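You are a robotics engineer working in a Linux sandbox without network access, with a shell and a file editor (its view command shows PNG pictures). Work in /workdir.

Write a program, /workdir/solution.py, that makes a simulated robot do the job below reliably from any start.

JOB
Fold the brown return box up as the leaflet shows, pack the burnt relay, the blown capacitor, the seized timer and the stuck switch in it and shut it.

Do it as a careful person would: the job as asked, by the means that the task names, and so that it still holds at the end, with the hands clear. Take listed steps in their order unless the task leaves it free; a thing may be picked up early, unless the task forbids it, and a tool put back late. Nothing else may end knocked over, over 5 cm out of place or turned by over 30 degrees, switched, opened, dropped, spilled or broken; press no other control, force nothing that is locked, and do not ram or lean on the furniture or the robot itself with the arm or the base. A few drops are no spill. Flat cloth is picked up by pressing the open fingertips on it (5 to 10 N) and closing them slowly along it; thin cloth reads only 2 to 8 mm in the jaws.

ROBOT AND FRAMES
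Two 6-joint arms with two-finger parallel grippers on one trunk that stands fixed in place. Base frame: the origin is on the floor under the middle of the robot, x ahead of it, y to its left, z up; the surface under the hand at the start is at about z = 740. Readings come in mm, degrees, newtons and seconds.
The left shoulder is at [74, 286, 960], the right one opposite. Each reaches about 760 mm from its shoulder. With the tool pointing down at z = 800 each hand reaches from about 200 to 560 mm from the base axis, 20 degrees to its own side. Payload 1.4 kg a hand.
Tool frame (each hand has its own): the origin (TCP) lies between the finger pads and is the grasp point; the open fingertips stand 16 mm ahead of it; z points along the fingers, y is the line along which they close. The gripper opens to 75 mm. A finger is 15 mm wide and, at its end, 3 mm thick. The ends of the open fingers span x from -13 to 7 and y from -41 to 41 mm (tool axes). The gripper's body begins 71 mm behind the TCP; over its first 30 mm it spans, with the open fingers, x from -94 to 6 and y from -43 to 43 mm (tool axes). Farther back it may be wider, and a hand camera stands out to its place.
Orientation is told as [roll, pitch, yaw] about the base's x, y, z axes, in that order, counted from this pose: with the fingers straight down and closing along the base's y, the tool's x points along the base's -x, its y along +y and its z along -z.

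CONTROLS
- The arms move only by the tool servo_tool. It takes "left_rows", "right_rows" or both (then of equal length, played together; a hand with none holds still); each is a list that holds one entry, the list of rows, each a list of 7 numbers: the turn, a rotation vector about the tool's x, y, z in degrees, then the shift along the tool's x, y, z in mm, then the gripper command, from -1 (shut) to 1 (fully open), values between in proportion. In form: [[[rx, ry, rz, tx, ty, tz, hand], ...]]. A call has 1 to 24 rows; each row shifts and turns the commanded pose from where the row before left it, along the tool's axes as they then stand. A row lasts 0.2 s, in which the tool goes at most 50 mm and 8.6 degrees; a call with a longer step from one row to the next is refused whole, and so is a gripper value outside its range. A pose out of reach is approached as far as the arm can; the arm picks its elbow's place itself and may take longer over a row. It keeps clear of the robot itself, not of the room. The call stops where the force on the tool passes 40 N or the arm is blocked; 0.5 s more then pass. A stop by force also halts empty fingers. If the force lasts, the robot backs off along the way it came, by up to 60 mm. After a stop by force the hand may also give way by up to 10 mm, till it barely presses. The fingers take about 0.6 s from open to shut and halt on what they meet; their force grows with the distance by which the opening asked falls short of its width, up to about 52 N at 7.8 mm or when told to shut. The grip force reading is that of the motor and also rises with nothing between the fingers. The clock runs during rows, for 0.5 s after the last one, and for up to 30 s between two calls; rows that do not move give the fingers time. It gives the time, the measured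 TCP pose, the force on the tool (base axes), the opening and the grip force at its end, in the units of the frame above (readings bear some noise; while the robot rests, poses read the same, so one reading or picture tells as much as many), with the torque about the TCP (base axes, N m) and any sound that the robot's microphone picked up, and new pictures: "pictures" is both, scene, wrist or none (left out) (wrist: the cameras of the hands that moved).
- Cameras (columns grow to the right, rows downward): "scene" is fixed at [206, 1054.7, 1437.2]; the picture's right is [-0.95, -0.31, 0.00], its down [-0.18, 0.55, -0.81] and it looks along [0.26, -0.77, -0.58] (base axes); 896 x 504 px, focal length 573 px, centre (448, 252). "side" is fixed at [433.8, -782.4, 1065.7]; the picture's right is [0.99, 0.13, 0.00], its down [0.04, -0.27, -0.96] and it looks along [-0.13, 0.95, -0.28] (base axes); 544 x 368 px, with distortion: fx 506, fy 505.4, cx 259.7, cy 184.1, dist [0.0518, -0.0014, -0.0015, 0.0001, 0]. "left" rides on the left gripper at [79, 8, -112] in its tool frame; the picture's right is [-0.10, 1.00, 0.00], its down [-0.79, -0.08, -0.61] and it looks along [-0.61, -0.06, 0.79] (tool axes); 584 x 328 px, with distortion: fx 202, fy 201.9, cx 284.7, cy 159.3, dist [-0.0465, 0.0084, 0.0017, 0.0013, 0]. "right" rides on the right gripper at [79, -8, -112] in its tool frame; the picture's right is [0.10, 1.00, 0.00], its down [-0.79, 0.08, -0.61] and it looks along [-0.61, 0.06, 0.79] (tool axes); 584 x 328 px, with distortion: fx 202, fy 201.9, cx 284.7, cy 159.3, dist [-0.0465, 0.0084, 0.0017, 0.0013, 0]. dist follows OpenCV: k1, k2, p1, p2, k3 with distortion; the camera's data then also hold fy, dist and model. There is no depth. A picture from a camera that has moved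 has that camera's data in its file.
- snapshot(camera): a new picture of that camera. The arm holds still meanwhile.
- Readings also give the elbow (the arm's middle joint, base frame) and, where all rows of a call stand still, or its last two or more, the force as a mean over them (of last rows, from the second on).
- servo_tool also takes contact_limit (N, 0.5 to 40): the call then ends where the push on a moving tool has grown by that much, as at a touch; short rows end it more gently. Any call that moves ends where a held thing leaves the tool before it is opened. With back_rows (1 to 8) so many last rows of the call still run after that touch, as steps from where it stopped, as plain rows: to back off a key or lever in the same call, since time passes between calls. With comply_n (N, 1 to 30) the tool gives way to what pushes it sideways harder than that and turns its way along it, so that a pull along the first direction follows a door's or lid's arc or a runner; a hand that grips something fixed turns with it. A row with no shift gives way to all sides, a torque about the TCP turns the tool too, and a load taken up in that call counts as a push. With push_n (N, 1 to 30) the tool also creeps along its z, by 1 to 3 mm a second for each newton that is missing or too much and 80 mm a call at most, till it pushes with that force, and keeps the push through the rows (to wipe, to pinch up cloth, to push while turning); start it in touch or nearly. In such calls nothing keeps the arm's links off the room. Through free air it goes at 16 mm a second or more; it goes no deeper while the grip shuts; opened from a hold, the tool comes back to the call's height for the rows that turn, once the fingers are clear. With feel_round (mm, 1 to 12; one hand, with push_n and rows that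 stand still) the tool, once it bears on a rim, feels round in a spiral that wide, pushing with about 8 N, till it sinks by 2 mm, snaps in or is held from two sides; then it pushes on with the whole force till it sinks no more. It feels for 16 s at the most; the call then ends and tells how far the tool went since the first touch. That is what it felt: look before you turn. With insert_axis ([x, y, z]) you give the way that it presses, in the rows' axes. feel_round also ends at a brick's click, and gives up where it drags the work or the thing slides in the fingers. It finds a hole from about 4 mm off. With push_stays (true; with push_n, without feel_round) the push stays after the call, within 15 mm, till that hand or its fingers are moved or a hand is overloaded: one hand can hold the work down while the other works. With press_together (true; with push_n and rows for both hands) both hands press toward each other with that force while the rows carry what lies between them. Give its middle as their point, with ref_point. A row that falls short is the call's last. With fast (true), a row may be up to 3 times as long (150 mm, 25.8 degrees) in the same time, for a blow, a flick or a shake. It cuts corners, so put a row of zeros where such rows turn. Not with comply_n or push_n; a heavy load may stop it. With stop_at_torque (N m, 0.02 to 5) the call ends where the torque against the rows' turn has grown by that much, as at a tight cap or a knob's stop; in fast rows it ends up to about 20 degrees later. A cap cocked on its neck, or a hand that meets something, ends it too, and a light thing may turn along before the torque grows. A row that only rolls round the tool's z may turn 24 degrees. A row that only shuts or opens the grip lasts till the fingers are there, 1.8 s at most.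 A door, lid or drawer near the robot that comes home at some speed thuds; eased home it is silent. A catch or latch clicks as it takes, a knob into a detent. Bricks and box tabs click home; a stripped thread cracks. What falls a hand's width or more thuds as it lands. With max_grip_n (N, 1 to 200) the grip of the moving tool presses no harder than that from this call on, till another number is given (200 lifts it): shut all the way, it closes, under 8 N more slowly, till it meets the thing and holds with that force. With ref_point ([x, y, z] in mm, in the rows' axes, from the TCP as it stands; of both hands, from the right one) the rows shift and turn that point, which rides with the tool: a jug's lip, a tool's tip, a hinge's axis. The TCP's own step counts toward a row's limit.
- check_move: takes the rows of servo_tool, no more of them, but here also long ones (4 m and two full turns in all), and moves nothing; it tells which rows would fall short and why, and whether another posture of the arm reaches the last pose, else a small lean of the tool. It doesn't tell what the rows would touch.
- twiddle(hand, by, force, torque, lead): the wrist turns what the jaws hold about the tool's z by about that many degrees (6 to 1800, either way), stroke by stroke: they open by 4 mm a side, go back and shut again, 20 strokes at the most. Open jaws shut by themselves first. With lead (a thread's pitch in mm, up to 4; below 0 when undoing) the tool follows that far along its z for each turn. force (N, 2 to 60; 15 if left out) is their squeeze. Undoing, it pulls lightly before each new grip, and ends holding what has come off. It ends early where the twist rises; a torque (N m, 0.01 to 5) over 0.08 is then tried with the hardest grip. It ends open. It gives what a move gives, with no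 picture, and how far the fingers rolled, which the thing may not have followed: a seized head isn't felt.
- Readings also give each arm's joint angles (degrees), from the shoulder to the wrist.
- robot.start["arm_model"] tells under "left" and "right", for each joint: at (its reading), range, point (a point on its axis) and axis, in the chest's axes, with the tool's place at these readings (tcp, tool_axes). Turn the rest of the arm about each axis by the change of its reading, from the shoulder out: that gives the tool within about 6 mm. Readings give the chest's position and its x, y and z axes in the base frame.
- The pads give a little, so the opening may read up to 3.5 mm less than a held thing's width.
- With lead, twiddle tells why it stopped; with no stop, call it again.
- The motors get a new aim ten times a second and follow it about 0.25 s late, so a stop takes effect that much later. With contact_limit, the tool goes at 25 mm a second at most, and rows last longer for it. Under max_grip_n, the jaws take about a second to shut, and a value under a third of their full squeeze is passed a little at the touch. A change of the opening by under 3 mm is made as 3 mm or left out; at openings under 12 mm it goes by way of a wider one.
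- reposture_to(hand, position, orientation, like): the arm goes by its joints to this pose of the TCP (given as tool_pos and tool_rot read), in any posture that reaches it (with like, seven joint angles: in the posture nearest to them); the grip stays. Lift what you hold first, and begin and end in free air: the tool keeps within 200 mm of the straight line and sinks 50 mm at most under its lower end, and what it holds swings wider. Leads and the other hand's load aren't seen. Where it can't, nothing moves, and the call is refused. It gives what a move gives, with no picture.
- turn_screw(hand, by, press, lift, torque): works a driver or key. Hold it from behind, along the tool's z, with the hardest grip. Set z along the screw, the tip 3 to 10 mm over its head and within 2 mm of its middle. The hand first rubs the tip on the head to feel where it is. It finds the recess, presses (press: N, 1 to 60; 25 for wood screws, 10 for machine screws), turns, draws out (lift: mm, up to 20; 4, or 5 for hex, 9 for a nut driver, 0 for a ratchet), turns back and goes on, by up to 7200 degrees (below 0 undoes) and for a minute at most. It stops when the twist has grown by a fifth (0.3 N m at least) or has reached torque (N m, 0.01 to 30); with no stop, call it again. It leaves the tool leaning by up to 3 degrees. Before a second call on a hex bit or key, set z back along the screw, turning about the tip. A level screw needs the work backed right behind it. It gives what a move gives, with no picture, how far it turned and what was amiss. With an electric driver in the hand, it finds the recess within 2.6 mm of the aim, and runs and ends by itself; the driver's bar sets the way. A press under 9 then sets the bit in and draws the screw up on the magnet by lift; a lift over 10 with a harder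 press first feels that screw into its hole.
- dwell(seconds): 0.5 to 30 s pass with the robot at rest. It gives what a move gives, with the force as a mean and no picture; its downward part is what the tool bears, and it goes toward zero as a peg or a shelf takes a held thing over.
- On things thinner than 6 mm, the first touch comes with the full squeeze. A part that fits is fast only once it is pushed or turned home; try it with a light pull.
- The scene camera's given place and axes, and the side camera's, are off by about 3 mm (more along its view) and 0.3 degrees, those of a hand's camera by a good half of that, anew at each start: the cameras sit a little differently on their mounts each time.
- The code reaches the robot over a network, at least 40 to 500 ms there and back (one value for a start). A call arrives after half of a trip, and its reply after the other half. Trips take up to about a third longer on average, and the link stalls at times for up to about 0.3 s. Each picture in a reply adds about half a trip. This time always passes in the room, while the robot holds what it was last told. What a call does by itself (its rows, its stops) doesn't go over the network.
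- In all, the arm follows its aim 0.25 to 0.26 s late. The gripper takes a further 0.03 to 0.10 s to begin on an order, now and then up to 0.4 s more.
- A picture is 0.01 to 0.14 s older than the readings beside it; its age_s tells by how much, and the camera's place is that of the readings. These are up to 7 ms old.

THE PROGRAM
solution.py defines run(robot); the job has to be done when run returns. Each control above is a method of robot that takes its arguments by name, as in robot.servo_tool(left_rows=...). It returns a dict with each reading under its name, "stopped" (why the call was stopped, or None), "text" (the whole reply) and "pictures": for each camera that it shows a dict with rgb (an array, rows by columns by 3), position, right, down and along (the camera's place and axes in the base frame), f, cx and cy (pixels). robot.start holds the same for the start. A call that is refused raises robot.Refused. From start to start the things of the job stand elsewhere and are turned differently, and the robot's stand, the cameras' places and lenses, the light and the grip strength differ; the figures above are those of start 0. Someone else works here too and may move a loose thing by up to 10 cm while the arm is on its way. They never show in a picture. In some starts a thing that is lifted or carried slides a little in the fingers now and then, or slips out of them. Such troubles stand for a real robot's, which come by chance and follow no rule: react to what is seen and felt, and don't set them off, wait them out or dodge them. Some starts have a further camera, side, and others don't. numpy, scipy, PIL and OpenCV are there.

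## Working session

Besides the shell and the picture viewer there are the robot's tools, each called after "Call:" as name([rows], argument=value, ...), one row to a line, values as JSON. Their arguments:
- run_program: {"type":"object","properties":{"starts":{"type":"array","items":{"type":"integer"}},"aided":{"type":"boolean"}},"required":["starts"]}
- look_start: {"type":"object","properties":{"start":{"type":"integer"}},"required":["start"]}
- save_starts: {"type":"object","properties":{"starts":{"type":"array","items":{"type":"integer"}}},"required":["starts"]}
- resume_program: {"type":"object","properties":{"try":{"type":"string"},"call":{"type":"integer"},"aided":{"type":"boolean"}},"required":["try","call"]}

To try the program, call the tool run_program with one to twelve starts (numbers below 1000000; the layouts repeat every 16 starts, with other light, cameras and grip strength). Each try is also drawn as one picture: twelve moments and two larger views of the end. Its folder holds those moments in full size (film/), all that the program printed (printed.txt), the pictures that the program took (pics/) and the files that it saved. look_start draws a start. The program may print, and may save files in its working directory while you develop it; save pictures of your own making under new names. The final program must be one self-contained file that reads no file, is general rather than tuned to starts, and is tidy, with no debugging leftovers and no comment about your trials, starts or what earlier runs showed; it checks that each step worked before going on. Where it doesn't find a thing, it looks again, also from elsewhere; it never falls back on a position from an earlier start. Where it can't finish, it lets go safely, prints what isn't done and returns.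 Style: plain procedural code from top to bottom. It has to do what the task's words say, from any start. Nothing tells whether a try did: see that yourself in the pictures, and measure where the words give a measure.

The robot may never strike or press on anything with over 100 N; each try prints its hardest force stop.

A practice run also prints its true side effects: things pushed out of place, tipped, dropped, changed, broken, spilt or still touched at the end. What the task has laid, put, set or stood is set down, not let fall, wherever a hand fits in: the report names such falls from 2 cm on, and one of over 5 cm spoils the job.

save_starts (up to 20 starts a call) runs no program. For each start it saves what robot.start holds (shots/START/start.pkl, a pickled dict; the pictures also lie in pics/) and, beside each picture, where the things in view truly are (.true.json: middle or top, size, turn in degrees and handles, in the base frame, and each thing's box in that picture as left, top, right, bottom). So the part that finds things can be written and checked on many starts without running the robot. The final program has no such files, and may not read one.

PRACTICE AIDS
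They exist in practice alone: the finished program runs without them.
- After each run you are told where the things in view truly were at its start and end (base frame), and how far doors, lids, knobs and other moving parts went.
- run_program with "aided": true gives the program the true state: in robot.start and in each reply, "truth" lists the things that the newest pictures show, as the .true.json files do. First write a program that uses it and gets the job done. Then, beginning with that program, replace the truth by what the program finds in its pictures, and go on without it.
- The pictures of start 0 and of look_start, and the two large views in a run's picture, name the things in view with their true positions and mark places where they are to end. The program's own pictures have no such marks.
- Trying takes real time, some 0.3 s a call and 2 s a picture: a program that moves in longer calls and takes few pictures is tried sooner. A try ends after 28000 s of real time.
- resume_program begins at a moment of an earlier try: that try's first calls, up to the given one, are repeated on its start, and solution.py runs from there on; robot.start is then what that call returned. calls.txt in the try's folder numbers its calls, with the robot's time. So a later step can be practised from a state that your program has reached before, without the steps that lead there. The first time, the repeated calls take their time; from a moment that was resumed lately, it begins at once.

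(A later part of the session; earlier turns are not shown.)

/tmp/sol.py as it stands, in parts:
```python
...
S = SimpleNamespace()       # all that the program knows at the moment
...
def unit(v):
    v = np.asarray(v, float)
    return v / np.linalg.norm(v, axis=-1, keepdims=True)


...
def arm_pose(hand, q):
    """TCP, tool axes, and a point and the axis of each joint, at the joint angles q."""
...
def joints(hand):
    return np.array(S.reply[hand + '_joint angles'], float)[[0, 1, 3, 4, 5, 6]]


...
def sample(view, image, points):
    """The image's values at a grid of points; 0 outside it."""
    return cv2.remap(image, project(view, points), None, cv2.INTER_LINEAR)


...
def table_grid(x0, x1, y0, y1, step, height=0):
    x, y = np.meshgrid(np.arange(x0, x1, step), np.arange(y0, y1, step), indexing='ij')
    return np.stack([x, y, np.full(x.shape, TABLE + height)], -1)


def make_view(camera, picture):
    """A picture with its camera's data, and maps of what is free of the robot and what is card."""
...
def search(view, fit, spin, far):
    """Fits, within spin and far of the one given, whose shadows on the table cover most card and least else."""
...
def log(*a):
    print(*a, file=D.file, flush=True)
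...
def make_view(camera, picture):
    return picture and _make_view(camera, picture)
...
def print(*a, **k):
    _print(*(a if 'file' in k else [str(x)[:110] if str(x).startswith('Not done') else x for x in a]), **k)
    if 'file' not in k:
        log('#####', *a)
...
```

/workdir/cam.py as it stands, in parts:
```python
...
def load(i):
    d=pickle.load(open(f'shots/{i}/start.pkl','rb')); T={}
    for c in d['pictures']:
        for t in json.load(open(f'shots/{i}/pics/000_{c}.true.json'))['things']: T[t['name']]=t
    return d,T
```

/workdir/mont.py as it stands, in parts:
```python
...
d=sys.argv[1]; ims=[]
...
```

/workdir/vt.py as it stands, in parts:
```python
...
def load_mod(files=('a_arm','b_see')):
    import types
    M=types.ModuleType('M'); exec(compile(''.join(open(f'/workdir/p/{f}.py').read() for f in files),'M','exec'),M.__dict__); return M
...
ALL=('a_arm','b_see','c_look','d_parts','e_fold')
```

```bash
cd /workdir && for s in 130 166 170 173 174 175; do echo "--- $s"; python3 - <<EOF
import re
L=open('runs/059_start$s/log.txt').read().split('\n')
step=-1; out=[]
for l in L:
    m=re.match(r'===== (\d+)',l)
    if m: step=int(m[1])
    if step in (4,5):
        if re.search(r'>(sweep|get_under) ',l):
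            t=l.split(); p=re.search(r'[LR]\((\S+),(\S+),(\S+)\) e\S+ F\((\S+),(\S+),(\S+)\)',l)
            out.append('%s(%d,%s|%s,%s)'%('' if 'sweep' in t[2] else 'g',abs(int(p[1]))-91,p[3],p[4].lstrip('-'),p[6]))
        if 'TRUE' in l and out:
            print(step,' '.join(out),re.findall(r'[LR]S=\S+',l),re.search(r'box\S+',l)[0]); out=[]
        elif 'TRUE' in l: last=re.search(r'box\S+',l)
EOF
done
```

```text
--- 130
4 g(77,2|3,6) g(37,3|1,0) (29,19|3,-2) (27,24|5,-3) (23,26|6,-4) (12,35|5,-2) (-38,55|1,-0) (-35,95|1,-1) ['RS=15', 'LS=57'] box(388,-15,741,-1
4 g(72,5|2,5) g(35,5|1,-0) (29,24|0,-2) (19,32|0,-1) (8,37|3,0) (-2,39|2,1) (-12,36|5,2) (-19,32|3,3) (-31,14|9,25) (28,108|1,-2) ['LS=84', 'RS=15'] box(388,-14,741,-1
5 g(77,4|2,6) g(45,5|4,1) (35,23|2,-4) (26,31|5,-1) (17,35|5,2) (11,36|5,-2) (1,36|6,-1) (-8,34|6,-0) (-15,29|5,2) (-23,17|10,28) (27,110|0,-1) ['RS=82', 'LS=84'] box(388,-15,741,-1
5 g(76,4|3,4) g(38,5|1,0) (27,24|0,-1) (16,37|0,-1) (6,37|0,-1) (-3,37|2,-0) (-14,34|3,0) (-19,31|3,0) (-36,14|11,28) (27,110|0,-2) ['RS=91', 'LS=83'] box(388,-15,741,-1
--- 166
4 g(75,4|3,3) g(40,7|3,-1) (27,24|1,-5) (22,29|3,-5) (19,31|4,-3) (9,35|5,-2) (-14,45|5,2) (-36,34|1,-0) (-55,4|4,18) (26,112|0,-2) ['LS=60', 'RS=16'] box(377,-9,741,-5
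4 g(75,5|0,6) g(36,7|1,0) (28,28|2,-2) (19,32|1,-0) (11,36|2,-2) (1,41|3,0) (-10,38|4,2) (-18,33|6,2) (-31,16|13,31) (26,111|1,-0) ['LS=86', 'RS=16'] box(377,-9,741,-5
5 g(75,-1|2,4) g(38,2|1,1) (27,21|4,-4) (25,29|5,-3) (13,34|5,2) (3,38|5,3) (-11,37|5,4) (-22,32|4,4) (-32,18|11,27) (26,105|0,-1) ['RS=83', 'LS=86'] box(377,-9,741,-6
5 g(74,-1|1,1) g(35,4|0,-0) (26,23|1,-0) (14,31|1,-1) (0,36|1,-1) (-12,34|3,1) (-22,30|2,3) (-35,12|12,31) (27,105|1,-0) ['RS=90', 'LS=86'] box(377,-10,741,-6
--- 170
4 g(76,3|2,6) g(37,5|0,-1) (29,22|2,-4) (22,27|3,-4) (18,31|5,-2) (7,35|6,-2) (-18,40|4,-0) (-23,36|5,4) (-34,15|9,26) (28,108|0,-1) ['LS=86', 'RS=16'] box(397,-11,741,0
5 g(72,4|0,5) g(43,7|5,3) (30,26|4,-2) (23,28|6,0) (10,35|4,-2) (-5,36|4,1) (-10,32|5,3) (-12,27|5,2) (-12,26|5,2) (-29,12|7,24) (26,107|0,-0) ['RS=77', 'LS=86'] box(397,-11,741,0
5 g(76,3|2,6) g(35,7|0,0) (26,26|1,-1) (11,34|1,-1) (-4,38|1,0) (-15,34|3,2) (-20,31|1,1) (-38,12|7,27) (24,107|0,-2) ['RS=85', 'LS=86'] box(397,-12,741,0
--- 173
4 g(80,45|1,-0) g(-56,-1|3,20) g(36,46|0,-0) (20,74|0,-1) (2,79|1,-0) (-17,79|0,-0) (-24,71|1,0) (-47,6|1,4) (27,151|0,-1) ['LS=25', 'RS=16'] box(391,6,741,-7
4 g(69,33|1,0) g(-24,1|4,23) g(37,33|1,-1) (27,52|1,0) (17,63|1,-0) (2,66|1,-1) (-17,67|1,2) (-24,59|0,0) (-54,6|1,8) (28,138|1,-1) ['LS=25', 'RS=16'] box(391,6,741,-7
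4 g(77,7|1,0) g(-42,-1|3,21) g(36,7|1,-0) (28,28|1,-4) (21,33|3,-3) (14,38|4,-0) (5,42|6,1) (-9,46|5,4) (-15,36|5,2) (-15,34|4,3) (-38,14|8,30) (28,111|0,-1) ['LS=78', 'RS=16'] box(391,7,741,-7
--- 174
4 g(78,3|2,6) g(38,6|3,2) (29,22|2,-3) (22,26|3,-4) (17,29|4,-5) (13,30|7,-4) (-9,41|5,1) (-22,34|5,4) (-33,13|9,26) (30,105|0,-1) ['LS=86', 'RS=16'] box(396,-8,741,1
5 g(73,1|3,4) g(39,3|3,0) (28,21|2,-2) (22,29|4,-2) (10,35|4,-0) (2,36|5,0) (-9,35|7,2) (-19,30|4,3) (-28,18|10,26) (24,108|0,-2) ['RS=82', 'LS=86'] box(396,-8,742,1
5 g(75,1|1,3) g(34,4|0,-1) (26,24|2,-0) (12,33|0,-1) (-1,37|1,-1) (-14,35|2,1) (-21,30|4,2) (-34,13|12,30) (25,108|1,0) ['RS=90', 'LS=86'] box(396,-8,741,1
--- 175
4 g(77,1|2,6) g(34,5|0,-0) (24,23|1,-4) (19,32|6,0) (5,38|4,2) (0,34|6,1) (-6,33|6,1) (-15,30|6,2) (-17,28|5,3) (-26,17|13,29) (27,106|1,-1) ['LS=81', 'RS=14'] box(404,-7,741,5
4 g(76,1|1,5) g(34,5|0,-0) (26,24|0,-1) (13,32|0,-1) (-1,38|3,0) (-13,34|2,0) (-20,31|3,4) (-32,13|12,31) (26,107|0,-1) ['LS=90', 'RS=14'] box(404,-7,741,5
5 g(76,2|2,6) g(43,3|4,2) (33,21|4,-2) (28,26|6,-1) (15,34|5,2) (5,36|5,2) (-8,35|5,2) (-21,28|4,4) (-29,17|10,27) (26,103|0,-0) ['RS=84', 'LS=82'] box(404,-7,742,5
```

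```bash
cd /workdir && for s in 059_start130 059_start166 059_start170 059_start174 059_start175 055_start104; do echo "--- $s"; python3 - <<EOF
import re
L=open('runs/$s/log.txt').read().split('\n')
step=-1; out=[]
for l in L:
    m=re.match(r'===== (\d+)',l)
    if m: step=int(m[1])
    if step in (12,13):
        if re.search(r'>(sweep|get_under) ',l):
            t=l.split(); p=re.search(r'[LR]\((\S+),(\S+),(\S+)\) e\S+ F\((\S+),(\S+),(\S+)\)',l)
            out.append('%s(%d,%s|%s,%s)'%('' if 'sweep' in t[2] else 'g',abs(int(p[1]))-87,p[3],p[4].lstrip('-'),p[6]))
        if 'TRUE' in l and out:
            print(step,last,' '.join(out),re.findall(r'[LRB]W=\S+',l),re.search(r'box\S+',l)[0]); out=[]
        elif 'TRUE' in l and 'box' in l: last=re.search(r'box\S+',l)[0]
EOF
done
```

```text
--- 059_start130
12 box(312,-32,741,0 g(64,3|1,5) g(9,5|1,-0) (12,9|1,-6) (6,17|2,-6) (-5,22|4,-0) (-11,23|7,2) (-12,-0|6,11) (21,102|1,-2) ['RW=49', 'BW=16'] box(306,-25,741,2
13 box(306,-25,741,2 g(70,3|0,4) g(18,9|1,0) (29,16|2,-5) (29,18|5,-5) (15,32|5,-3) (-42,50|0,-0) (-38,88|1,-1) ['LW=22', 'RW=49', 'BW=16'] box(304,-32,741,0
13 box(304,-32,741,0 g(68,4|1,3) g(16,8|1,1) ['RW=49'] box(303,-38,741,1
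13 box(303,-38,741,1 g(64,4|1,5) g(11,10|1,0) (8,22|2,-5) (3,28|5,-1) (-4,32|7,2) (-16,32|5,2) (-17,2|4,12) (23,104|0,-0) ['LW=48', 'RW=49', 'BW=15'] box(301,-40,741,1
13 box(315,-30,741,0 g(66,4|1,4) g(11,9|1,-1) (10,18|0,-2) (6,23|3,-1) (-4,28|4,-1) (-7,26|6,2) (-8,23|4,1) (-8,23|4,3) (-8,1|8,12) (24,102|0,-1) ['LW=52', 'RW=49', 'BW=15'] box(315,-30,741,0
--- 059_start166
12 box(309,-34,741,-4 g(64,1|1,1) g(11,2|0,-1) (14,8|1,-7) (11,17|3,-4) (2,24|4,-3) (-2,24|7,3) (-3,24|9,3) (-6,24|9,3) (-7,24|7,4) (-8,24|7,3) (-5,5|8,14) (23,98|0,-1) ['RW=54', 'BW=14'] box(308,-31,741,-5
13 box(308,-31,741,-5 g(68,2|0,2) g(18,10|0,-0) (27,15|1,-4) (27,19|6,-3) (0,38|3,-4) (-17,31|7,2) (-10,1|4,12) (26,100|1,-2) ['LW=54', 'RW=54', 'BW=14'] box(302,-38,741,-6
--- 059_start170
12 box(299,-47,741,5 g(67,5|1,6) g(20,10|0,0) (21,18|1,-5) (15,25|3,-2) (2,32|3,-0) (-15,32|5,0) (-16,1|4,7) (25,102|0,-0) ['RW=51', 'BW=15'] box(296,-43,741,4
13 box(296,-43,741,4 g(68,5|1,5) g(17,10|0,-0) (24,16|1,-4) (23,20|5,-5) (5,36|2,-4) (-20,36|7,-0) (-16,1|3,11) (25,104|0,-1) ['LW=50', 'RW=51', 'BW=14'] box(292,-56,741,4
13 box(292,-56,741,4 g(71,5|2,6) g(16,9|0,1) (18,23|1,-2) (12,29|1,-0) (0,34|3,-1) (-7,32|5,-0) (-7,24|6,4) (-7,23|2,2) (-7,1|5,11) (26,103|1,-1) ['LW=52', 'RW=51', 'BW=15'] box(292,-56,741,4
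--- 059_start174
12 box(312,-36,741,-1 g(64,2|0,4) g(10,4|2,-2) (12,9|2,-6) (6,17|3,-2) (-7,23|7,-0) (-10,23|6,4) (-10,23|7,3) (-12,2|6,12) (21,102|0,-1) ['RW=50', 'BW=15'] box(307,-29,741,0
13 box(307,-29,741,0 g(68,6|2,6) g(17,9|0,0) (24,19|2,-5) (22,23|5,-4) (3,39|4,-3) (-20,33|7,0) (-18,1|5,9) (23,104|1,-2) ['LW=49', 'RW=50', 'BW=15'] box(303,-38,741,-2
--- 059_start175
12 box(303,-35,741,0 g(66,3|0,5) g(11,6|1,0) (-4,36|0,-1) (-16,28|1,-0) (-41,4|1,11) (23,102|0,-1) [] box(302,-34,741,8
13 box(310,-32,741,0 g(67,1|1,6) g(17,7|1,-0) (4,38|0,-1) (-12,36|1,0) (-19,25|1,0) (-32,6|2,11) (26,100|1,-1) [] box(309,-32,741,0
--- 055_start104
12 box(319,-38,741,-3 g(64,2|2,4) g(28,5|0,0) (25,12|3,-5) (9,25|2,-5) (0,27|6,0) (-6,27|7,-1) (-16,27|6,1) (-21,22|5,3) (-21,22|6,3) (-22,22|4,3) (-22,22|5,3) (-22,22|5,2) (-29,7|6,11) (16,98|1,-2) ['RW=92', 'BW=16'] box(319,-37,741,-4
12 box(319,-37,741,-4 g(66,3|1,5) g(27,8|0,-0) (10,38|0,0) (-15,35|0,-0) (-27,28|2,2) (-37,9|1,8) (24,100|1,-2) ['RW=96', 'BW=16'] box(318,-37,741,-4
13 box(318,-37,741,-4 g(71,4|1,4) g(33,12|1,-0) (29,32|1,-2) (2,37|0,-1) (-20,33|0,-0) (-28,2|2,8) (30,103|1,-1) ['RW=96', 'BW=16'] box(316,-40,741,-3
13 box(316,-40,741,-3 g(66,4|1,3) g(33,14|1,1) (27,35|1,-1) (-1,35|0,0) (-23,28|2,-1) (-28,3|1,8) (28,102|2,-1) ['RW=96', 'BW=16'] box(314,-43,741,-2
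```

```bash
cd /workdir && ./lg 059_start173 138 172 all | cut -c1-220; ./lg 059_start173 183 200 all | cut -c1-260; echo; grep -B3 -A3 "right hand was stopped" runs/059_start130/log.txt | cut -c1-260 | head -20
```

```text
138 l: LS=16 box(389,2,741,-5) |  LS=16 box(397,-0,742,-4) 0.88
===== 3 bend the right side after call 138
139 go_both L(-120,2,65) e(0,2,5) F(0,1,0) o70 R(59,17,20) e(-57,-3,-28) F(0,3,0) o42
140 go R(58,16,18) e(-58,-4,-30) F(0,2,-1) o22
141 go R(114,19,50) e(-2,-1,2) F(0,-1,2)
142 r:  box(389,3,741,-5) |   box(390,3,740,-4) 0.93
143 pin R(119,20,-2) e(-31,22,48) F(2,-1,17)
144 l:  box(388,3,742,-5) |   box(394,-6,741,-4) 0.84
145 lift_edge L(-121,-3,2) e(0,1,8) F(1,1,4) o70
146 lift_edge L(-102,-3,3) e(-31,-6,7) F(-6,-1,5) o70
147 lift_edge L(-70,-4,78) e(-27,-6,-4) F(-5,-1,0) o70
148 lift_edge L(2,-1,154) e(-23,8,6) F(-6,0,1) o70
149 lift_edge L(-132,-5,106) e(0,-1,-1) F(0,1,0) o70
150 unpin R(109,12,98) e(2,-3,-4) F(0,-1,-1)
151 r: RS=16 LS=25 box(391,5,741,-7) |  LS=14 RS=19 box(394,0,736,-6) 0.93
===== 4 raise the left side after call 151
152 go_both L(-169,1,70) e(-1,1,3) F(-1,1,0) R(41,-1,66) e(1,-1,3) F(0,1,0)
153 r:  box(391,5,741,-7) |  LS=17 box(385,2,737,-6) 0.87
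154 pin R(40,-1,3) e(-40,25,56) F(3,-1,21)
155 l:  box(391,5,741,-7) |  LS=17 box(391,-4,741,-6) 0.90
156 get_under L(-171,10,45) e(-4,13,54) F(-1,1,0)
!! ['the left forearm leant on something, up to 25 N', 'stopped in row 4 (left hand): the arm was blocked
157 get_under R(35,-8,-1) e(-38,26,51) F(3,-2,20)
158 get_under L(-127,-1,46) e(-2,-1,-2) F(0,2,0)
159 sweep L(-111,-2,74) e(-2,-2,-4) F(0,3,-1)
160 sweep L(-93,-1,79) e(-1,-2,-3) F(1,3,0)
161 sweep L(-74,0,79) e(0,0,2) F(0,-1,0)
162 sweep L(-67,-2,71) e(-2,-2,1) F(-1,-3,0)
163 sweep L(-44,-15,6) e(4,4,11) F(-1,-2,4)
164 sweep L(-118,-1,151) e(0,-1,-3) F(0,0,-1)
165 unpin R(37,-9,91) e(2,-3,-8) F(2,-2,-1)
166 go R(-19,-17,100) e(6,3,-5) F(-1,1,0)
!! ['right hand out of reach, : row 7 (row 7: the arm would meet the other arm; short by 6.0 mm and 2.0 degrees)']
167 r:  box(391,6,741,-7) |  LS=40 box(390,15,744,-6) 0.89
168 go_both L(-169,0,69) e(0,0,2) F(0,-2,0) R(37,0,65) e(-3,0,2) F(0,1,0)
169 r:  box(391,6,741,-7) |  LS=40 box(385,5,739,-6) 0.87
170 pin R(40,-2,1) e(-43,24,54) F(3,-1,23)
171 l:  box(391,6,741,-7) |  LS=45 box(384,33,739,-5) 0.95
172 get_under L(-160,3,33) e(8,4,42) F(-1,0,0)
!! ['the left forearm leant on something, up to 10 N', 'stopped in row 6 (left hand): the arm was blocked
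183 go R(-21,-19,99) e(4,1,-6) F(1,-2,-2)
!! ['right hand out of reach, : row 8 (row 8: the arm would meet the other arm; short by 3.0 mm and 1.0 degrees)']
184 r:  box(391,6,741,-7) |   box(379,28,740,-5) 0.87
185 go_both L(-170,1,69) e(-1,1,2) F(1,0,1) R(38,2,66) e(-2,2,3) F(1,0,2)
186 r:  box(391,6,741,-7) |   box(379,6,740,-6) 0.87
187 pin R(40,-3,1) e(-42,25,52) F(2,0,23)
188 l:  box(391,7,741,-7) |   box(380,16,740,-5) 0.82
189 get_under L(-168,1,7) e(-1,3,16) F(-1,0,0)
!! ['the left forearm leant on something, up to 12 N', 'stopped in row 6 (left hand): the arm was blocked
190 get_under R(49,-5,-1) e(-39,26,50) F(3,0,21)
191 get_under L(-127,-1,7) e(-2,-1,-3) F(-1,1,0)
192 sweep L(-119,0,28) e(-6,-1,-11) F(-1,2,-4)
193 sweep L(-112,1,33) e(-13,0,-12) F(-3,0,-3)
194 sweep L(-105,2,38) e(-20,1,-11) F(-4,4,0)
195 sweep L(-96,2,42) e(-24,0,-7) F(-6,-2,1)
196 sweep L(-82,1,46) e(-20,-1,1) F(-5,-2,4)
197 sweep L(-76,1,36) e(-18,1,3) F(-5,-2,2)
198 sweep L(-76,0,34) e(-19,0,2) F(-4,0,3)
199 sweep L(-53,-2,14) e(-4,23,61) F(-8,-1,30)
200 sweep L(-119,-1,111) e(-1,-1,-5) F(0,-1,-1)

      !! ['right hand out of reach, approached as far as the arm can: row 3 (row 3: the arm would meet the other arm; short by 15.0 mm and 7.0 degrees)']
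154 1303/292 raise_side>go r2 R(-2,-4,106) e(23,16,1) F(2,-1,-1) o0  
      !! ['right hand out of reach, approached as far as the arm can: row 1 (row 1: the arm would meet the other arm; short by 16.0 mm and 7.0 degrees)']
##### Trouble when trying to raise the left side: the right hand was stopped on its way.
155 1313/298 rest>go r21 L(-454,-163,189) e(-1,3,-3) F(-0,0,0) o0 
156 1324/302 rest>go r21 R(384,-173,194) e(-3,4,2) F(0,1,2) o0 
157     run>find_again scene TRUE RS=15 LS=57 box(388,-15,741,-1 t0)
```

```bash
cd /workdir && ls runs/059_start173 | head -20; cat sv.py; python3 sv.py 059_start173 155 ; grep -n "^156 \|^172 " -A6 runs/059_start173/calls.txt | cut -c1-300 | head -30
```

```text
calls.txt
film
film.png
log.txt
pics
printed.txt
shot003.pkl
shot005.pkl
shot007.pkl
shot015.pkl
shot017.pkl
shot025.pkl
shot027.pkl
shot035.pkl
shot037.pkl
shot039.pkl
shot041.pkl
shot048.pkl
shot050.pkl
shot054.pkl
"""sv.py try n n n ... : montage of saved shots with the fit that followed"""
import sys,glob
from vt import *
M=load_mod(('a_arm','b_see','c_look','d_parts','e_fold')); S=M.S
ims=[]
for n in sys.argv[2:]:
    d=sys.argv[1]
    if ':' in n: d,n=n.split(':')
    cam,r,st=pickle.load(open(f'runs/{d}/shot{int(n):03d}.pkl','rb'))
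    im=cv2.cvtColor(r['pictures'][cam]['rgb'],cv2.COLOR_RGB2BGR); im=cv2.resize(im,(584,328))
    cv2.putText(im,f'{d[-8:]} {n} {cam}',(4,320),cv2.FONT_HERSHEY_SIMPLEX,0.5,(255,255,255),1,cv2.LINE_AA); ims.append(im)
while len(ims)%2: ims.append(ims[0]*0)
cv2.imwrite('v/sv.png',np.vstack([np.hstack(ims[i:i+2]) for i in range(0,len(ims),2)]))
156:156 296.3 s servo_tool
157-157 298.4 s servo_tool
158-158 300.2 s servo_tool
159-159 301.3 s servo_tool
160-160 302.8 s servo_tool
161-161 303.7 s servo_tool
162-162 304.6 s servo_tool
--
172:172 323.7 s servo_tool
173-173 325.7 s servo_tool
174-174 327.4 s servo_tool
175-175 328.5 s servo_tool
176-176 329.8 s servo_tool
177-177 330.9 s servo_tool
178-178 331.8 s servo_tool[ WARN:0@0.011] global loadsave.cpp:275 findDecoder imread_('/workdir/runs/059_start173/pics/155.png'): can't open/read file: check file path/integrity
Traceback (most recent call last):
  File "/workdir/sv.py", line 3, in <module>
    from vt import *
  File "/workdir/vt.py", line 2, in <module>
    from mont import mont
  File "/workdir/mont.py", line 4, in <module>
    im=cv2.imread(f'/workdir/runs/{d}/pics/{n}.png'); im=cv2.resize(im,(584,328))
                                                         ~~~~~~~~~~^^^^^^^^^^^^^^
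cv2.error: OpenCV(4.12.0) /io/opencv/modules/imgproc/src/resize.cpp:4208: error: (-215:Assertion failed) !ssize.empty() in function 'resize'
```

```bash
cd /workdir && cat vt.py mont.py; ls runs/059_start173/film | head -20
```

```text
import numpy as np, cv2, pickle, time
from mont import mont
def load_mod(files=('a_arm','b_see')):
    import types
    M=types.ModuleType('M'); exec(compile(''.join(open(f'/workdir/p/{f}.py').read() for f in files),'M','exec'),M.__dict__); return M
def draw(M,view,fit,scale=2,txt=''):
    im=cv2.resize(cv2.cvtColor(view.rgb,cv2.COLOR_RGB2BGR),None,fx=scale,fy=scale,interpolation=cv2.INTER_CUBIC)
    m=cv2.resize(view.free,None,fx=scale,fy=scale)<0.5; im[m,1]=np.minimum(255,im[m,1].astype(int)+25)
    e=M.visible_edges(view,fit)
    if len(e.rim):
        s=M.edge_strength(view,e,1).max(1)
        for p,r,k in zip(M.project(view,e.points),e.rim,s):
            c=((0,255,0) if r else (255,255,0)) if k>0.3 else ((0,0,255) if r else (255,0,255))
            cv2.circle(im,tuple(np.round((p+0.5)*scale-0.5).astype(int)),1,c,-1)
    cv2.putText(im,txt,(4,im.shape[0]-8),cv2.FONT_HERSHEY_SIMPLEX,0.45,(255,255,255),1,cv2.LINE_AA)
    return im
np.set_printoptions(precision=1,suppress=True,linewidth=200)
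def shot(M,d,n):
    cam,r,st=pickle.load(open(f'/workdir/runs/{d}/shot{int(n):03d}.pkl','rb'))
    vars(M.S).update({'camera':'scene','compared':set(),'offset':{c:np.zeros(3) for c in ('scene','left','right')},**st}); M.S.reply=r
    return M.make_view(cam,r['pictures'][cam]),{t['name']:t for t in r.get('truth') or []}
ALL=('a_arm','b_see','c_look','d_parts','e_fold')
import sys,cv2,numpy as np
d=sys.argv[1]; ims=[]
for n in sys.argv[2:]:
    im=cv2.imread(f'/workdir/runs/{d}/pics/{n}.png'); im=cv2.resize(im,(584,328))
    cv2.putText(im,n,(4,320),cv2.FONT_HERSHEY_SIMPLEX,0.5,(255,255,255),1,cv2.LINE_AA); ims.append(im)
while len(ims)%2: ims.append(ims[0]*0)
cv2.imwrite('/workdir/v/sv.png',np.vstack([np.hstack(ims[i:i+2]) for i in range(0,len(ims),2)]))
00_0s.png
01_22s.png
02_49s.png
03_66s.png
04_90s.png
05_115s.png
06_138s.png
07_172s.png
08_214s.png
09_251s.png
10_313s.png
11_380s.png
```

```bash
cd /workdir && sed -i '/from mont import mont/d' vt.py && python3 - <<'EOF'
import cv2,numpy as np
a=cv2.imread('runs/059_start173/film/10_313s.png'); b=cv2.imread('runs/059_start173/film/00_0s.png'); print(a.shape)
cv2.imwrite('v/sv.png',np.vstack([a,b]))
EOF
```

```text
(400, 640, 3)
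```

View /workdir/v/sv.png

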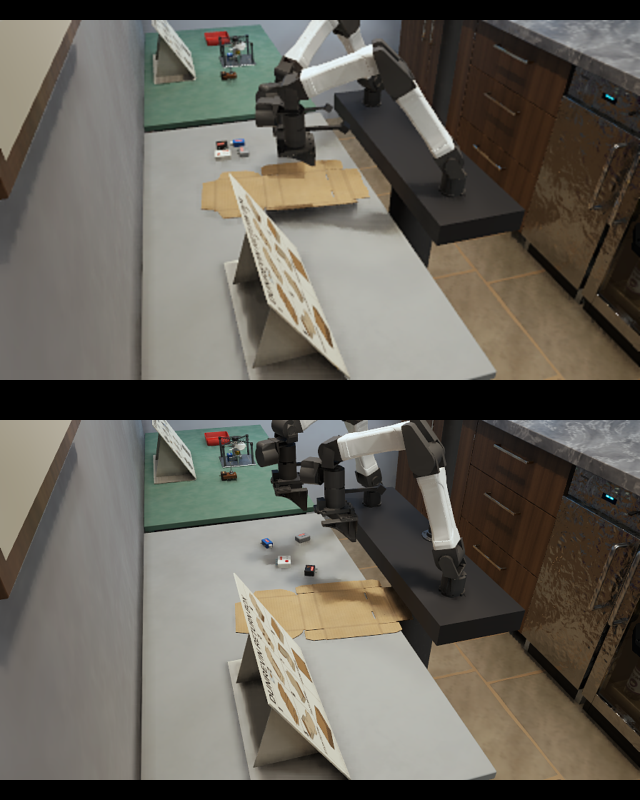

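```bash
cd /workdir && python3 - <<'EOF'
import glob,json,pickle,numpy as np
from vt import *
seen={}
for f in sorted(glob.glob('shots/*/pics/000_scene.true.json')+glob.glob('shots/*/*.true.json')):
    s=int(f.split('/')[1]); T=json.load(open(f))
    T=T if isinstance(T,list) else T.get('things',T)
    for t in T:
        if 'leaf' in t['name'] and s%16 not in seen:
            seen[s%16]=t
for k in sorted(seen): print(k,{a:b for a,b in seen[k].items() if a not in('name','box')})
M=load_mod(ALL)
cam,r,st=pickle.load(open('runs/059_start173/shot155.pkl','rb')); M.S.reply=r
p,R,at,al=M.arm_pose('left',M.joints('left')); print(p,at, r['left_tool_rot'])
print([t for t in r['truth'] if 'leaf' in t['name']])
EOF
```

```text
[411.2 180.1 815.9] [[  60.   300.   919. ]
 [  80.   299.9  960. ]
 [ 267.3  298.9 1146. ]
 [ 474.3  297.8 1001.9]
 [ 506.8  297.7  924.3]
 [ 464.5  271.9  904.5]] [-47.6, -0.2, -5.7]
[]
```

```bash
cd /workdir && ls shots | head -30; ls shots/0 shots/0/pics; python3 - <<'EOF'
import glob,json
f=sorted(glob.glob('/workdir/shots/0/pics/*scene*.true.json'))[0]
T=json.load(open(f)); print([t['name'] for t in (T if isinstance(T,list) else T['things'])])
EOF
```

```text
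0
1
10
11
12
13
14
15
2
3
4
5
6
7
8
9
shots/0:
pics
start.pkl

shots/0/pics:
000_left.json
000_left.png
000_left.true.json
000_right.json
000_right.png
000_right.true.json
000_scene.json
000_scene.png
000_scene.true.json
000_side.json
000_side.png
000_side.true.json
['brown return box', 'burnt relay', 'brown return box inside', 'blown capacitor', 'seized timer', 'stuck switch', 'brown return box right front ear', 'brown return box front wall', 'brown return box wall top', 'brown return box inner wall', 'brown return box right side', 'brown return box left front ear', 'brown return box right back ear', 'brown return box left side', 'brown return box back wall', 'brown return box left back ear']
```

```bash
cd /workdir && python3 - <<'EOF'
from vt import *
M=load_mod(ALL); S=M.S
ims=[]
for s in range(16):
    r=pickle.load(open(f'shots/{s}/start.pkl','rb')); S.reply=r
    v=M.make_view('scene',r['pictures']['scene'])
    g=M.table_grid(300,850,100,750,2.5)
    im=cv2.cvtColor(M.sample(v,v.rgb,g),cv2.COLOR_RGB2BGR)[::-1,::-1].copy()
    for x in (400,500,600,700): cv2.line(im,(0,int((850-x)/2.5)),(8,int((850-x)/2.5)),(0,0,255),1)
    for y in (200,300,400,500,600): cv2.line(im,(int((750-y)/2.5),0),(int((750-y)/2.5),8),(0,0,255),1)
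    cv2.circle(im,(int((750-298)/2.5),int((850-490)/2.5)),22,(0,0,255),1)
    cv2.putText(im,str(s),(4,214),cv2.FONT_HERSHEY_SIMPLEX,0.5,(0,255,255),1,cv2.LINE_AA); ims.append(im)
cv2.imwrite('v/sv.png',np.vstack([np.hstack(ims[i:i+4]) for i in range(0,16,4)]))
EOF
```

```text
(no output)
```

View /workdir/v/sv.png

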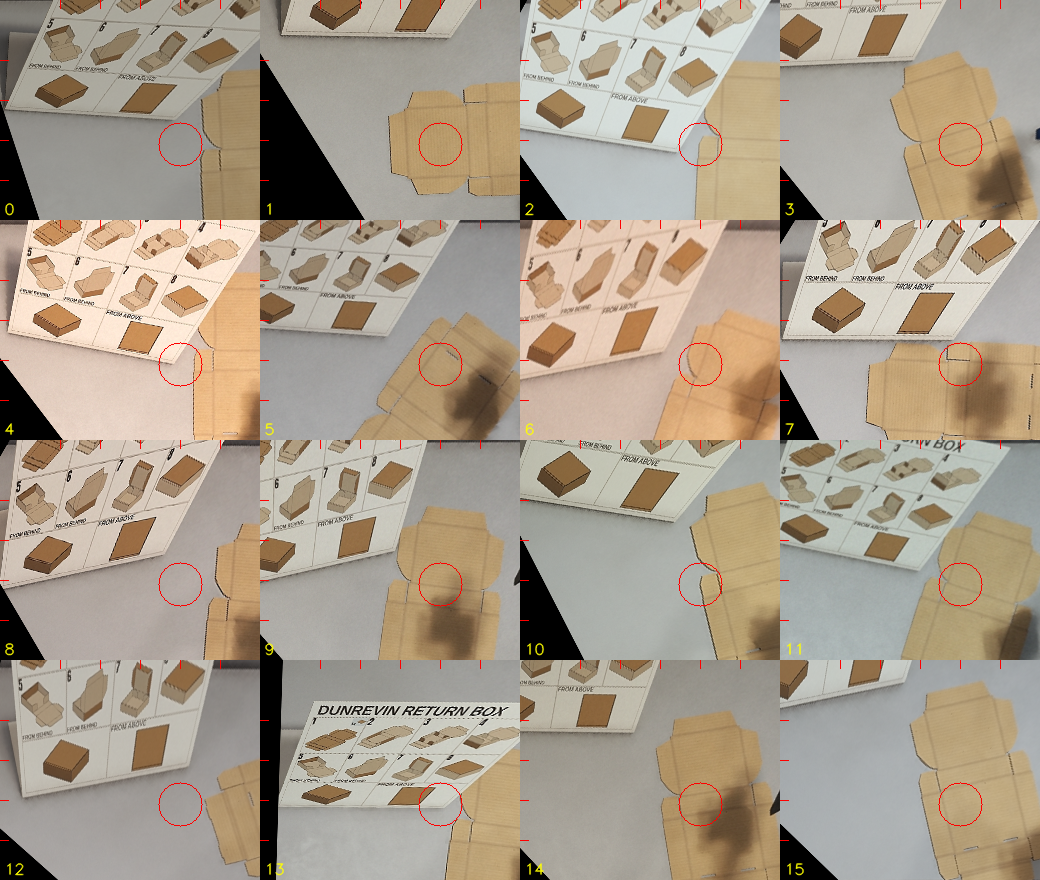

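```bash
cd /workdir && cat mock2.py; grep -h "leant on" runs/05[3-9]*/log.txt | sed 's/, up to.*//' | sort | uniq -c; for d in runs/05[3-9]*; do grep -B1 "leant on" $d/log.txt | grep -v "!!" | grep -v "^--" | cut -c1-90 | sed "s|^|$d |"; done | head -30
```

```text
import sys, os, json, pickle, types, time, numpy as np
from scipy.spatial.transform import Rotation as Rot
d='/tmp/mock/'+sys.argv[1]; os.makedirs(d,exist_ok=True); os.chdir(d); open('log.txt','w')
M=types.ModuleType('M'); exec(compile(open('/tmp/sol.py').read(),'/tmp/sol.py','exec'),M.__dict__); S=M.S
L=int(sys.argv[1]); soft=len(sys.argv)>2 and sys.argv[2]=='soft'
if not soft: M.STIFFNESS=M.STIFFNESS*1000
st=pickle.load(open(f'/workdir/shots/{L}/start.pkl','rb'))
things={}
import glob
for f in glob.glob(f'/workdir/shots/{L}/pics/*.true.json'):
    for t in json.load(open(f))['things']: things[t['name']]=t
box=things['brown return box']; BOX=np.array([*box['centre'][:2],box['yaw']+90.])
parts={n:[np.array([*things[n]['centre'][:2],740.]),things[n]['yaw']] for n in M.PARTS if n in things}
for a in sys.argv[3:]:
    k,x,y,w=a.split(','); parts[list(parts)[int(k)]]=[np.array([float(x),float(y),740.]),float(w)]
class Refused(Exception): pass
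class Mock:
    Refused=Refused
    def __init__(s):
        s._n=0; s.t=0; S.reply=st; s.q={h:M.joints(h) for h in M.HANDS}; s.P={h:M.read_pose(h) for h in M.HANDS}; s.g={h:75 for h in M.HANDS}; s.start=st; s.held=None; s.pics=0; s.w={}
    def reply(s,text='time_s'):
        r={'time_s':round(s.t,1),'stopped':None,'text':text,'pictures':{}}
        for h in M.HANDS:
            p,R=s.P[h]; r[h+'_tool_pos']=p; r[h+'_tool_rot']=Rot.from_matrix(R@M.DOWN.T).as_euler('xyz',degrees=True); r[h+'_force']=[0,0,0]; r[h+'_opening']=max(s.g[h],s.w.get(h,0))
            r[h+'_joint angles']=np.insert(s.q[h],2,0)
        return r
    def dwell(s,seconds): s.t+=seconds; return s.reply()
    def snapshot(s,camera): s._n+=1; s.t+=0.5; s.pics+=1; return s.reply()
    def servo_tool(s,**a):
        import traceback; names=[f.name for f in traceback.extract_stack()]; s._n+=1
        for h in M.HANDS:
            bad=[]
            for row in a.get(h+'_rows',[[]])[0]:
                assert np.linalg.norm(row[:3])<8.6 and np.linalg.norm(row[3:6])<50, (row,names)
                p,R=s.P[h]; s.P[h]=(p+R@np.array(row[3:6]),R@Rot.from_rotvec(np.radians(row[:3])).as_matrix()); s.g[h]=(row[6]+1)*37.5
                q,e=M.converge(h,*s.P[h],s.q[h]); s.q[h]=q
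                x,_,z=(s.P[h][0]+M.BULK@s.P[h][1].T).T
                if e>1 or q[2]<33 or np.any((x<138)&(z<915)): bad.append((round(e),q.round(),s.P[h][0].round()))
                if s.held and s.held[0]==h: parts[s.held[1]]=[(s.P[h][0]+s.P[h][1]@M.GRASP)*[1,1,0]+[0,0,740],M.heading(s.P[h][1][:,1])+s.held[2]]
            if bad: print('   MOCK',s._n,names[-7:-2],h,len(bad),max(bad,key=lambda b:b[0]))
            if h+'_rows' in a:
                if 'grip' in names:
                    s.w[h]=30 if 'take_part' in names else 9 if 'fold_front' in names and 'rock' not in names and 'slide' not in names else 2.2
                    if 'take_part' in names:
                        n=min(parts,key=lambda n:np.linalg.norm(parts[n][0]-s.P[h][0])); s.held=(h,n,parts[n][1]-M.heading(s.P[h][1][:,1]))
                if 'draw_into_reach' in names and 'go' not in names and 'rest' not in names:
                    n=sys._getframe(4).f_locals['part'].name; parts[n][0]=(s.P[h][0]+s.P[h][1]@M.TIP)*[1,1,0]+[0,0,740]; print('drawn',n,parts[n][0])
                if 'release' in names: s.w[h]=0; s.held=None
        s.t+=0.8+0.2*len(a.get('left_rows',a.get('right_rows'))[0]); return s.reply('click, click' if 'seat_tabs' in names else 'time_s')
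R=Mock()
def take_view(c): S.robot.snapshot(camera=c); return None
M.take_view=take_view; M.make_view=lambda *a:None; M.upright_view=lambda v:v; M.righted=lambda v,e:v
def look(c,*a,**k): take_view(c)
M.look=look
first=[1]
def locate(view,*a):
    f=S.fit.copy()
    if first: f[[0,1,6]]=BOX; first.pop()
    M.believe(f); return True
M.locate=locate
M.spot_parts=lambda v,e:[p[0].copy() for p in parts.values()]
M.parts_near=lambda v,place,far=130,h=0:sorted([types.SimpleNamespace(name=n,place=p[0].copy(),yaw=p[1],size=M.PARTS[n][:2]) for n,p in parts.items() if np.abs(p[0]-place)[:2].max()<far],key=lambda p:np.linalg.norm(p.place-place))
print('layout',L,BOX,len(parts))
M.run(R); print('time',R.t,'calls',R._n,'pics',R.pics, 'pushes',open('log.txt').read().count('PUSH'))
      3       !! ['the left forearm leant on something
runs/059_start173 156 1231/296 raise_side>get_under r6 L(-171,10,45) e(-4,13,54) F(-1,1,-0) o0  
runs/059_start173 172 1321/324 raise_side>get_under r7 L(-160,3,33) e(8,4,42) F(-1,-0,0) o0  
runs/059_start173 189 1410/353 raise_side>get_under r6 L(-168,1,7) e(-1,3,16) F(-1,0,0) o0  
```

```bash
cd /workdir && python3 - <<'EOF'
from vt import *
ims=[cv2.imread(f'shots/{s}/pics/000_scene.png') for s in (13,4)]
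cv2.imwrite('v/sv.png',np.vstack(ims))
EOF
```

```text
(no output)
```

View /workdir/v/sv.png

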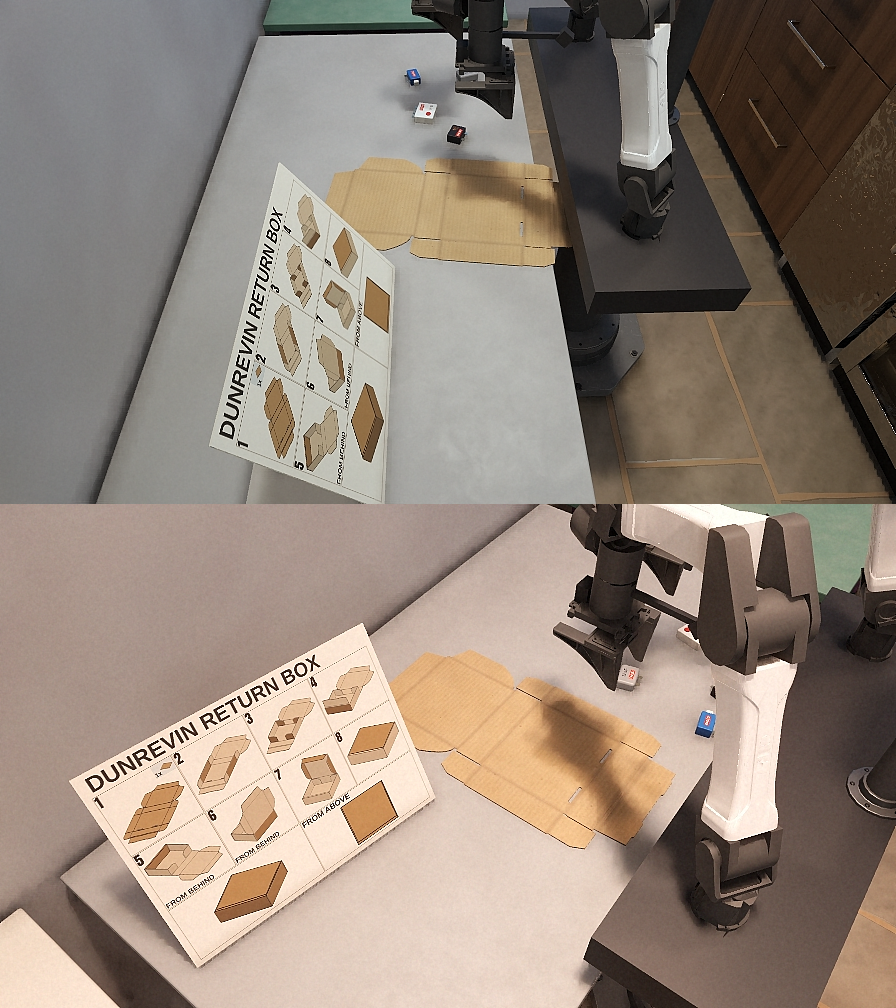

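```bash
cd /workdir && python3 - <<'EOF'
from vt import *
M=load_mod(ALL); S=M.S
def ray(v,p): return v.along+v.right*(p[0]-v.cx)/v.f+v.down*(p[1]-v.cy)/v.f
for s,bl,br,tr in ((4,(198,462),(435,298),(362,120)),(13,(386,500),(395,268),(279,163))):
    r=pickle.load(open(f'shots/{s}/start.pkl','rb')); S.reply=r; v=M.make_view('scene',r['pictures']['scene'])
    v.along,v.right,v.down,v.position=map(np.array,(v.along,v.right,v.down,v.position))
    P=[v.position+ray(v,p)*(745-v.position[2])/ray(v,p)[2] for p in (bl,br)]
    e=M.unit(P[0]-P[1]); d=ray(v,tr); t=((P[1]-v.position)@e)/(d@e); print(s,P,v.position+t*d)
EOF
```

```text
4 [array([566.7, 728.4, 745. ]), array([482.2, 324.2, 745. ])] [ 631.5  293.  1008.4]
13 [array([479.4, 699.1, 745. ]), array([478.5, 294.5, 745. ])] [ 629.7  294.2 1007.4]
```

```bash
cd /workdir && cat t21.py | head -60; sed -n 1,80p solution.py | grep -n "probe\|def run" ; tail -60 solution.py
```

```text
import pickle,numpy as np
exec(open('p/a_arm.py').read())
from scipy.optimize import least_squares
B=pickle.load(open('/tmp/B.pkl','rb'))
hit=B; isb=np.array([b[3]=='body' for b in B])
P=np.array([b[1]-b[2]@TIP for b in hit]); Rs=np.array([b[2] for b in hit]); sg=np.array([SIGN[b[0]] for b in hit])
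def dist(x,full=False):
    Z0,cx,cr=x[:3]; C=x[3:].reshape(-1,4)
    c=C[None,:,:3]*np.stack([np.ones(len(sg)),sg,np.ones(len(sg))],1)[:,None]
    w=P[:,None]+np.einsum('nij,nkj->nki',Rs,c)
    dx,dz=w[...,0]-120,w[...,2]-Z0
    d=np.hypot(np.maximum(dx,0),np.maximum(dz,0))+np.minimum(np.maximum(dx,dz),0)-C[:,3]
    e=np.hypot(w[...,0]-cx,w[...,1]+300*sg[:,None])-cr-C[:,3]
    a=np.hstack([d,e])
    return (a.min(1),a.argmin(1)) if full else a.min(1)
def res(x):
    d=dist(x); return np.where(isb,d,np.minimum(d,0))
rng=np.random.default_rng(0); best=None
for n in (3,4,5):
  best=None
  for it in range(14):
    x0=np.r_[880,60,60,np.array([[0,0,0,55],[-40,0,-85,100],[93,0,-125,50],[-44,0,-170,70],[-10,0,-50,70]])[:n].ravel()]+rng.normal(0,14,3+4*n)*(it>0)
    r=least_squares(lambda x:np.r_[res(x),0.01*(x-x0)],x0,loss='soft_l1',f_scale=2,max_nfev=60)
    if best is None or r.cost<best.cost: best=r
  d,k=dist(best.x,1); print(round(best.cost),best.x[:3].round(),best.x[3:].reshape(-1,4).round().tolist(),np.bincount(k[isb]),np.percentile(d[isb],[0,2,10,50,90,98,100]).round(1))
for i in np.argsort(-d*isb)[:6]:
    q,_=posture(hit[i][0],hit[i][1],hit[i][2]); print(hit[i][0],hit[i][1].round(),round(d[i]),q.round())

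def release(hand, gap, away):
    """Opens the jaws where the hand is and draws it away."""
    move(hand, [to(None, gap=gap), to(tip(hand) + away)], step=20)


def resting(hand):
    """A place, axes and opening that keep a hand out of the way and out of the pictures."""
    return np.array([215.0, -420.0 * SIGN[hand], TABLE + 190]), upright(-35 * SIGN[hand]), 0


def rest(hand):
    if np.linalg.norm(tip(hand) - resting(hand)[0]) > 40:
        go(hand, *resting(hand), clear=150)


def pin(hand, place, R, push=14, shove=0):
    """Holds the card down with the shut fingers, which stand over the place. That also tells the table's height."""
    ahead, F = lag(hand) * [1, 1, 0], shove - push * UP
    S.pinned[hand] = place, R, F
    if not move(hand, [to(place + ahead + 15 * UP), to(place + ahead - 3 * UP), pressing(hand, place + ahead, R, F)], step=12):
        raise Trouble('the %s hand could not hold the card down' % hand)
    if tip(hand)[2] < TABLE + 16:
        S.offset[hand][2] = tip(hand)[2] - TABLE - 2.5


def unpin(hand):
    if hand in S.pinned:
        place, R, _ = S.pinned.pop(hand)
        move(hand, [to(tip(hand) - 5 * UP, R), to(place + 100 * UP)])

import pickle
def run(robot):
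    S.robot, S.reply = robot, robot.start
    rng = np.random.default_rng(int(robot.start['left_tool_pos'][0] * 10))
    out = []
    while len(out) < 330:
        hand = HANDS[len(out) % 2]
        y = -SIGN[hand] * rng.uniform(-170, 330)
        z = TABLE + rng.choice([3, 3, 20, 45, 65, 95, 130, 170, 210])
        place = np.array([330, y, z])
        facing = heading(np.array([230, y, z]) - shoulder(hand))
        R = upright(facing + rng.choice([0, 0, 1, 1, 1]) * rng.uniform(-115, 115), rng.uniform(0, 42), way(rng.uniform(0, 360)))
        ok = True
        for x in (330, 260, 200):
            q, miss = posture(hand, np.array([x, y, z]), R)
            ok &= miss < 0.5
        if not ok or (place + (BULK - TIP) @ R.T)[:, 2].min() < TABLE + 8:
            continue
        p, Q = read_pose(hand)
        rows = []
        for tcp in [place + [20, 0, 80] - R @ TIP] + [place - [9 * k, 0, 0] - R @ TIP for k in range(23)]:
            rows.append([float(v) for v in (*np.degrees(Rotation.from_matrix(Q.T @ R).as_rotvec()), *(Q.T @ (tcp - p)), 1)])
            p, Q = tcp, R
        try:
            text = robot.check_move(**{hand + '_rows': [rows]})['text']
        except robot.Refused as e:
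            text = 'REFUSED ' + str(e)
        out.append((hand, place, R, text))
    pickle.dump(out, open('probe.pkl', 'wb'))
```

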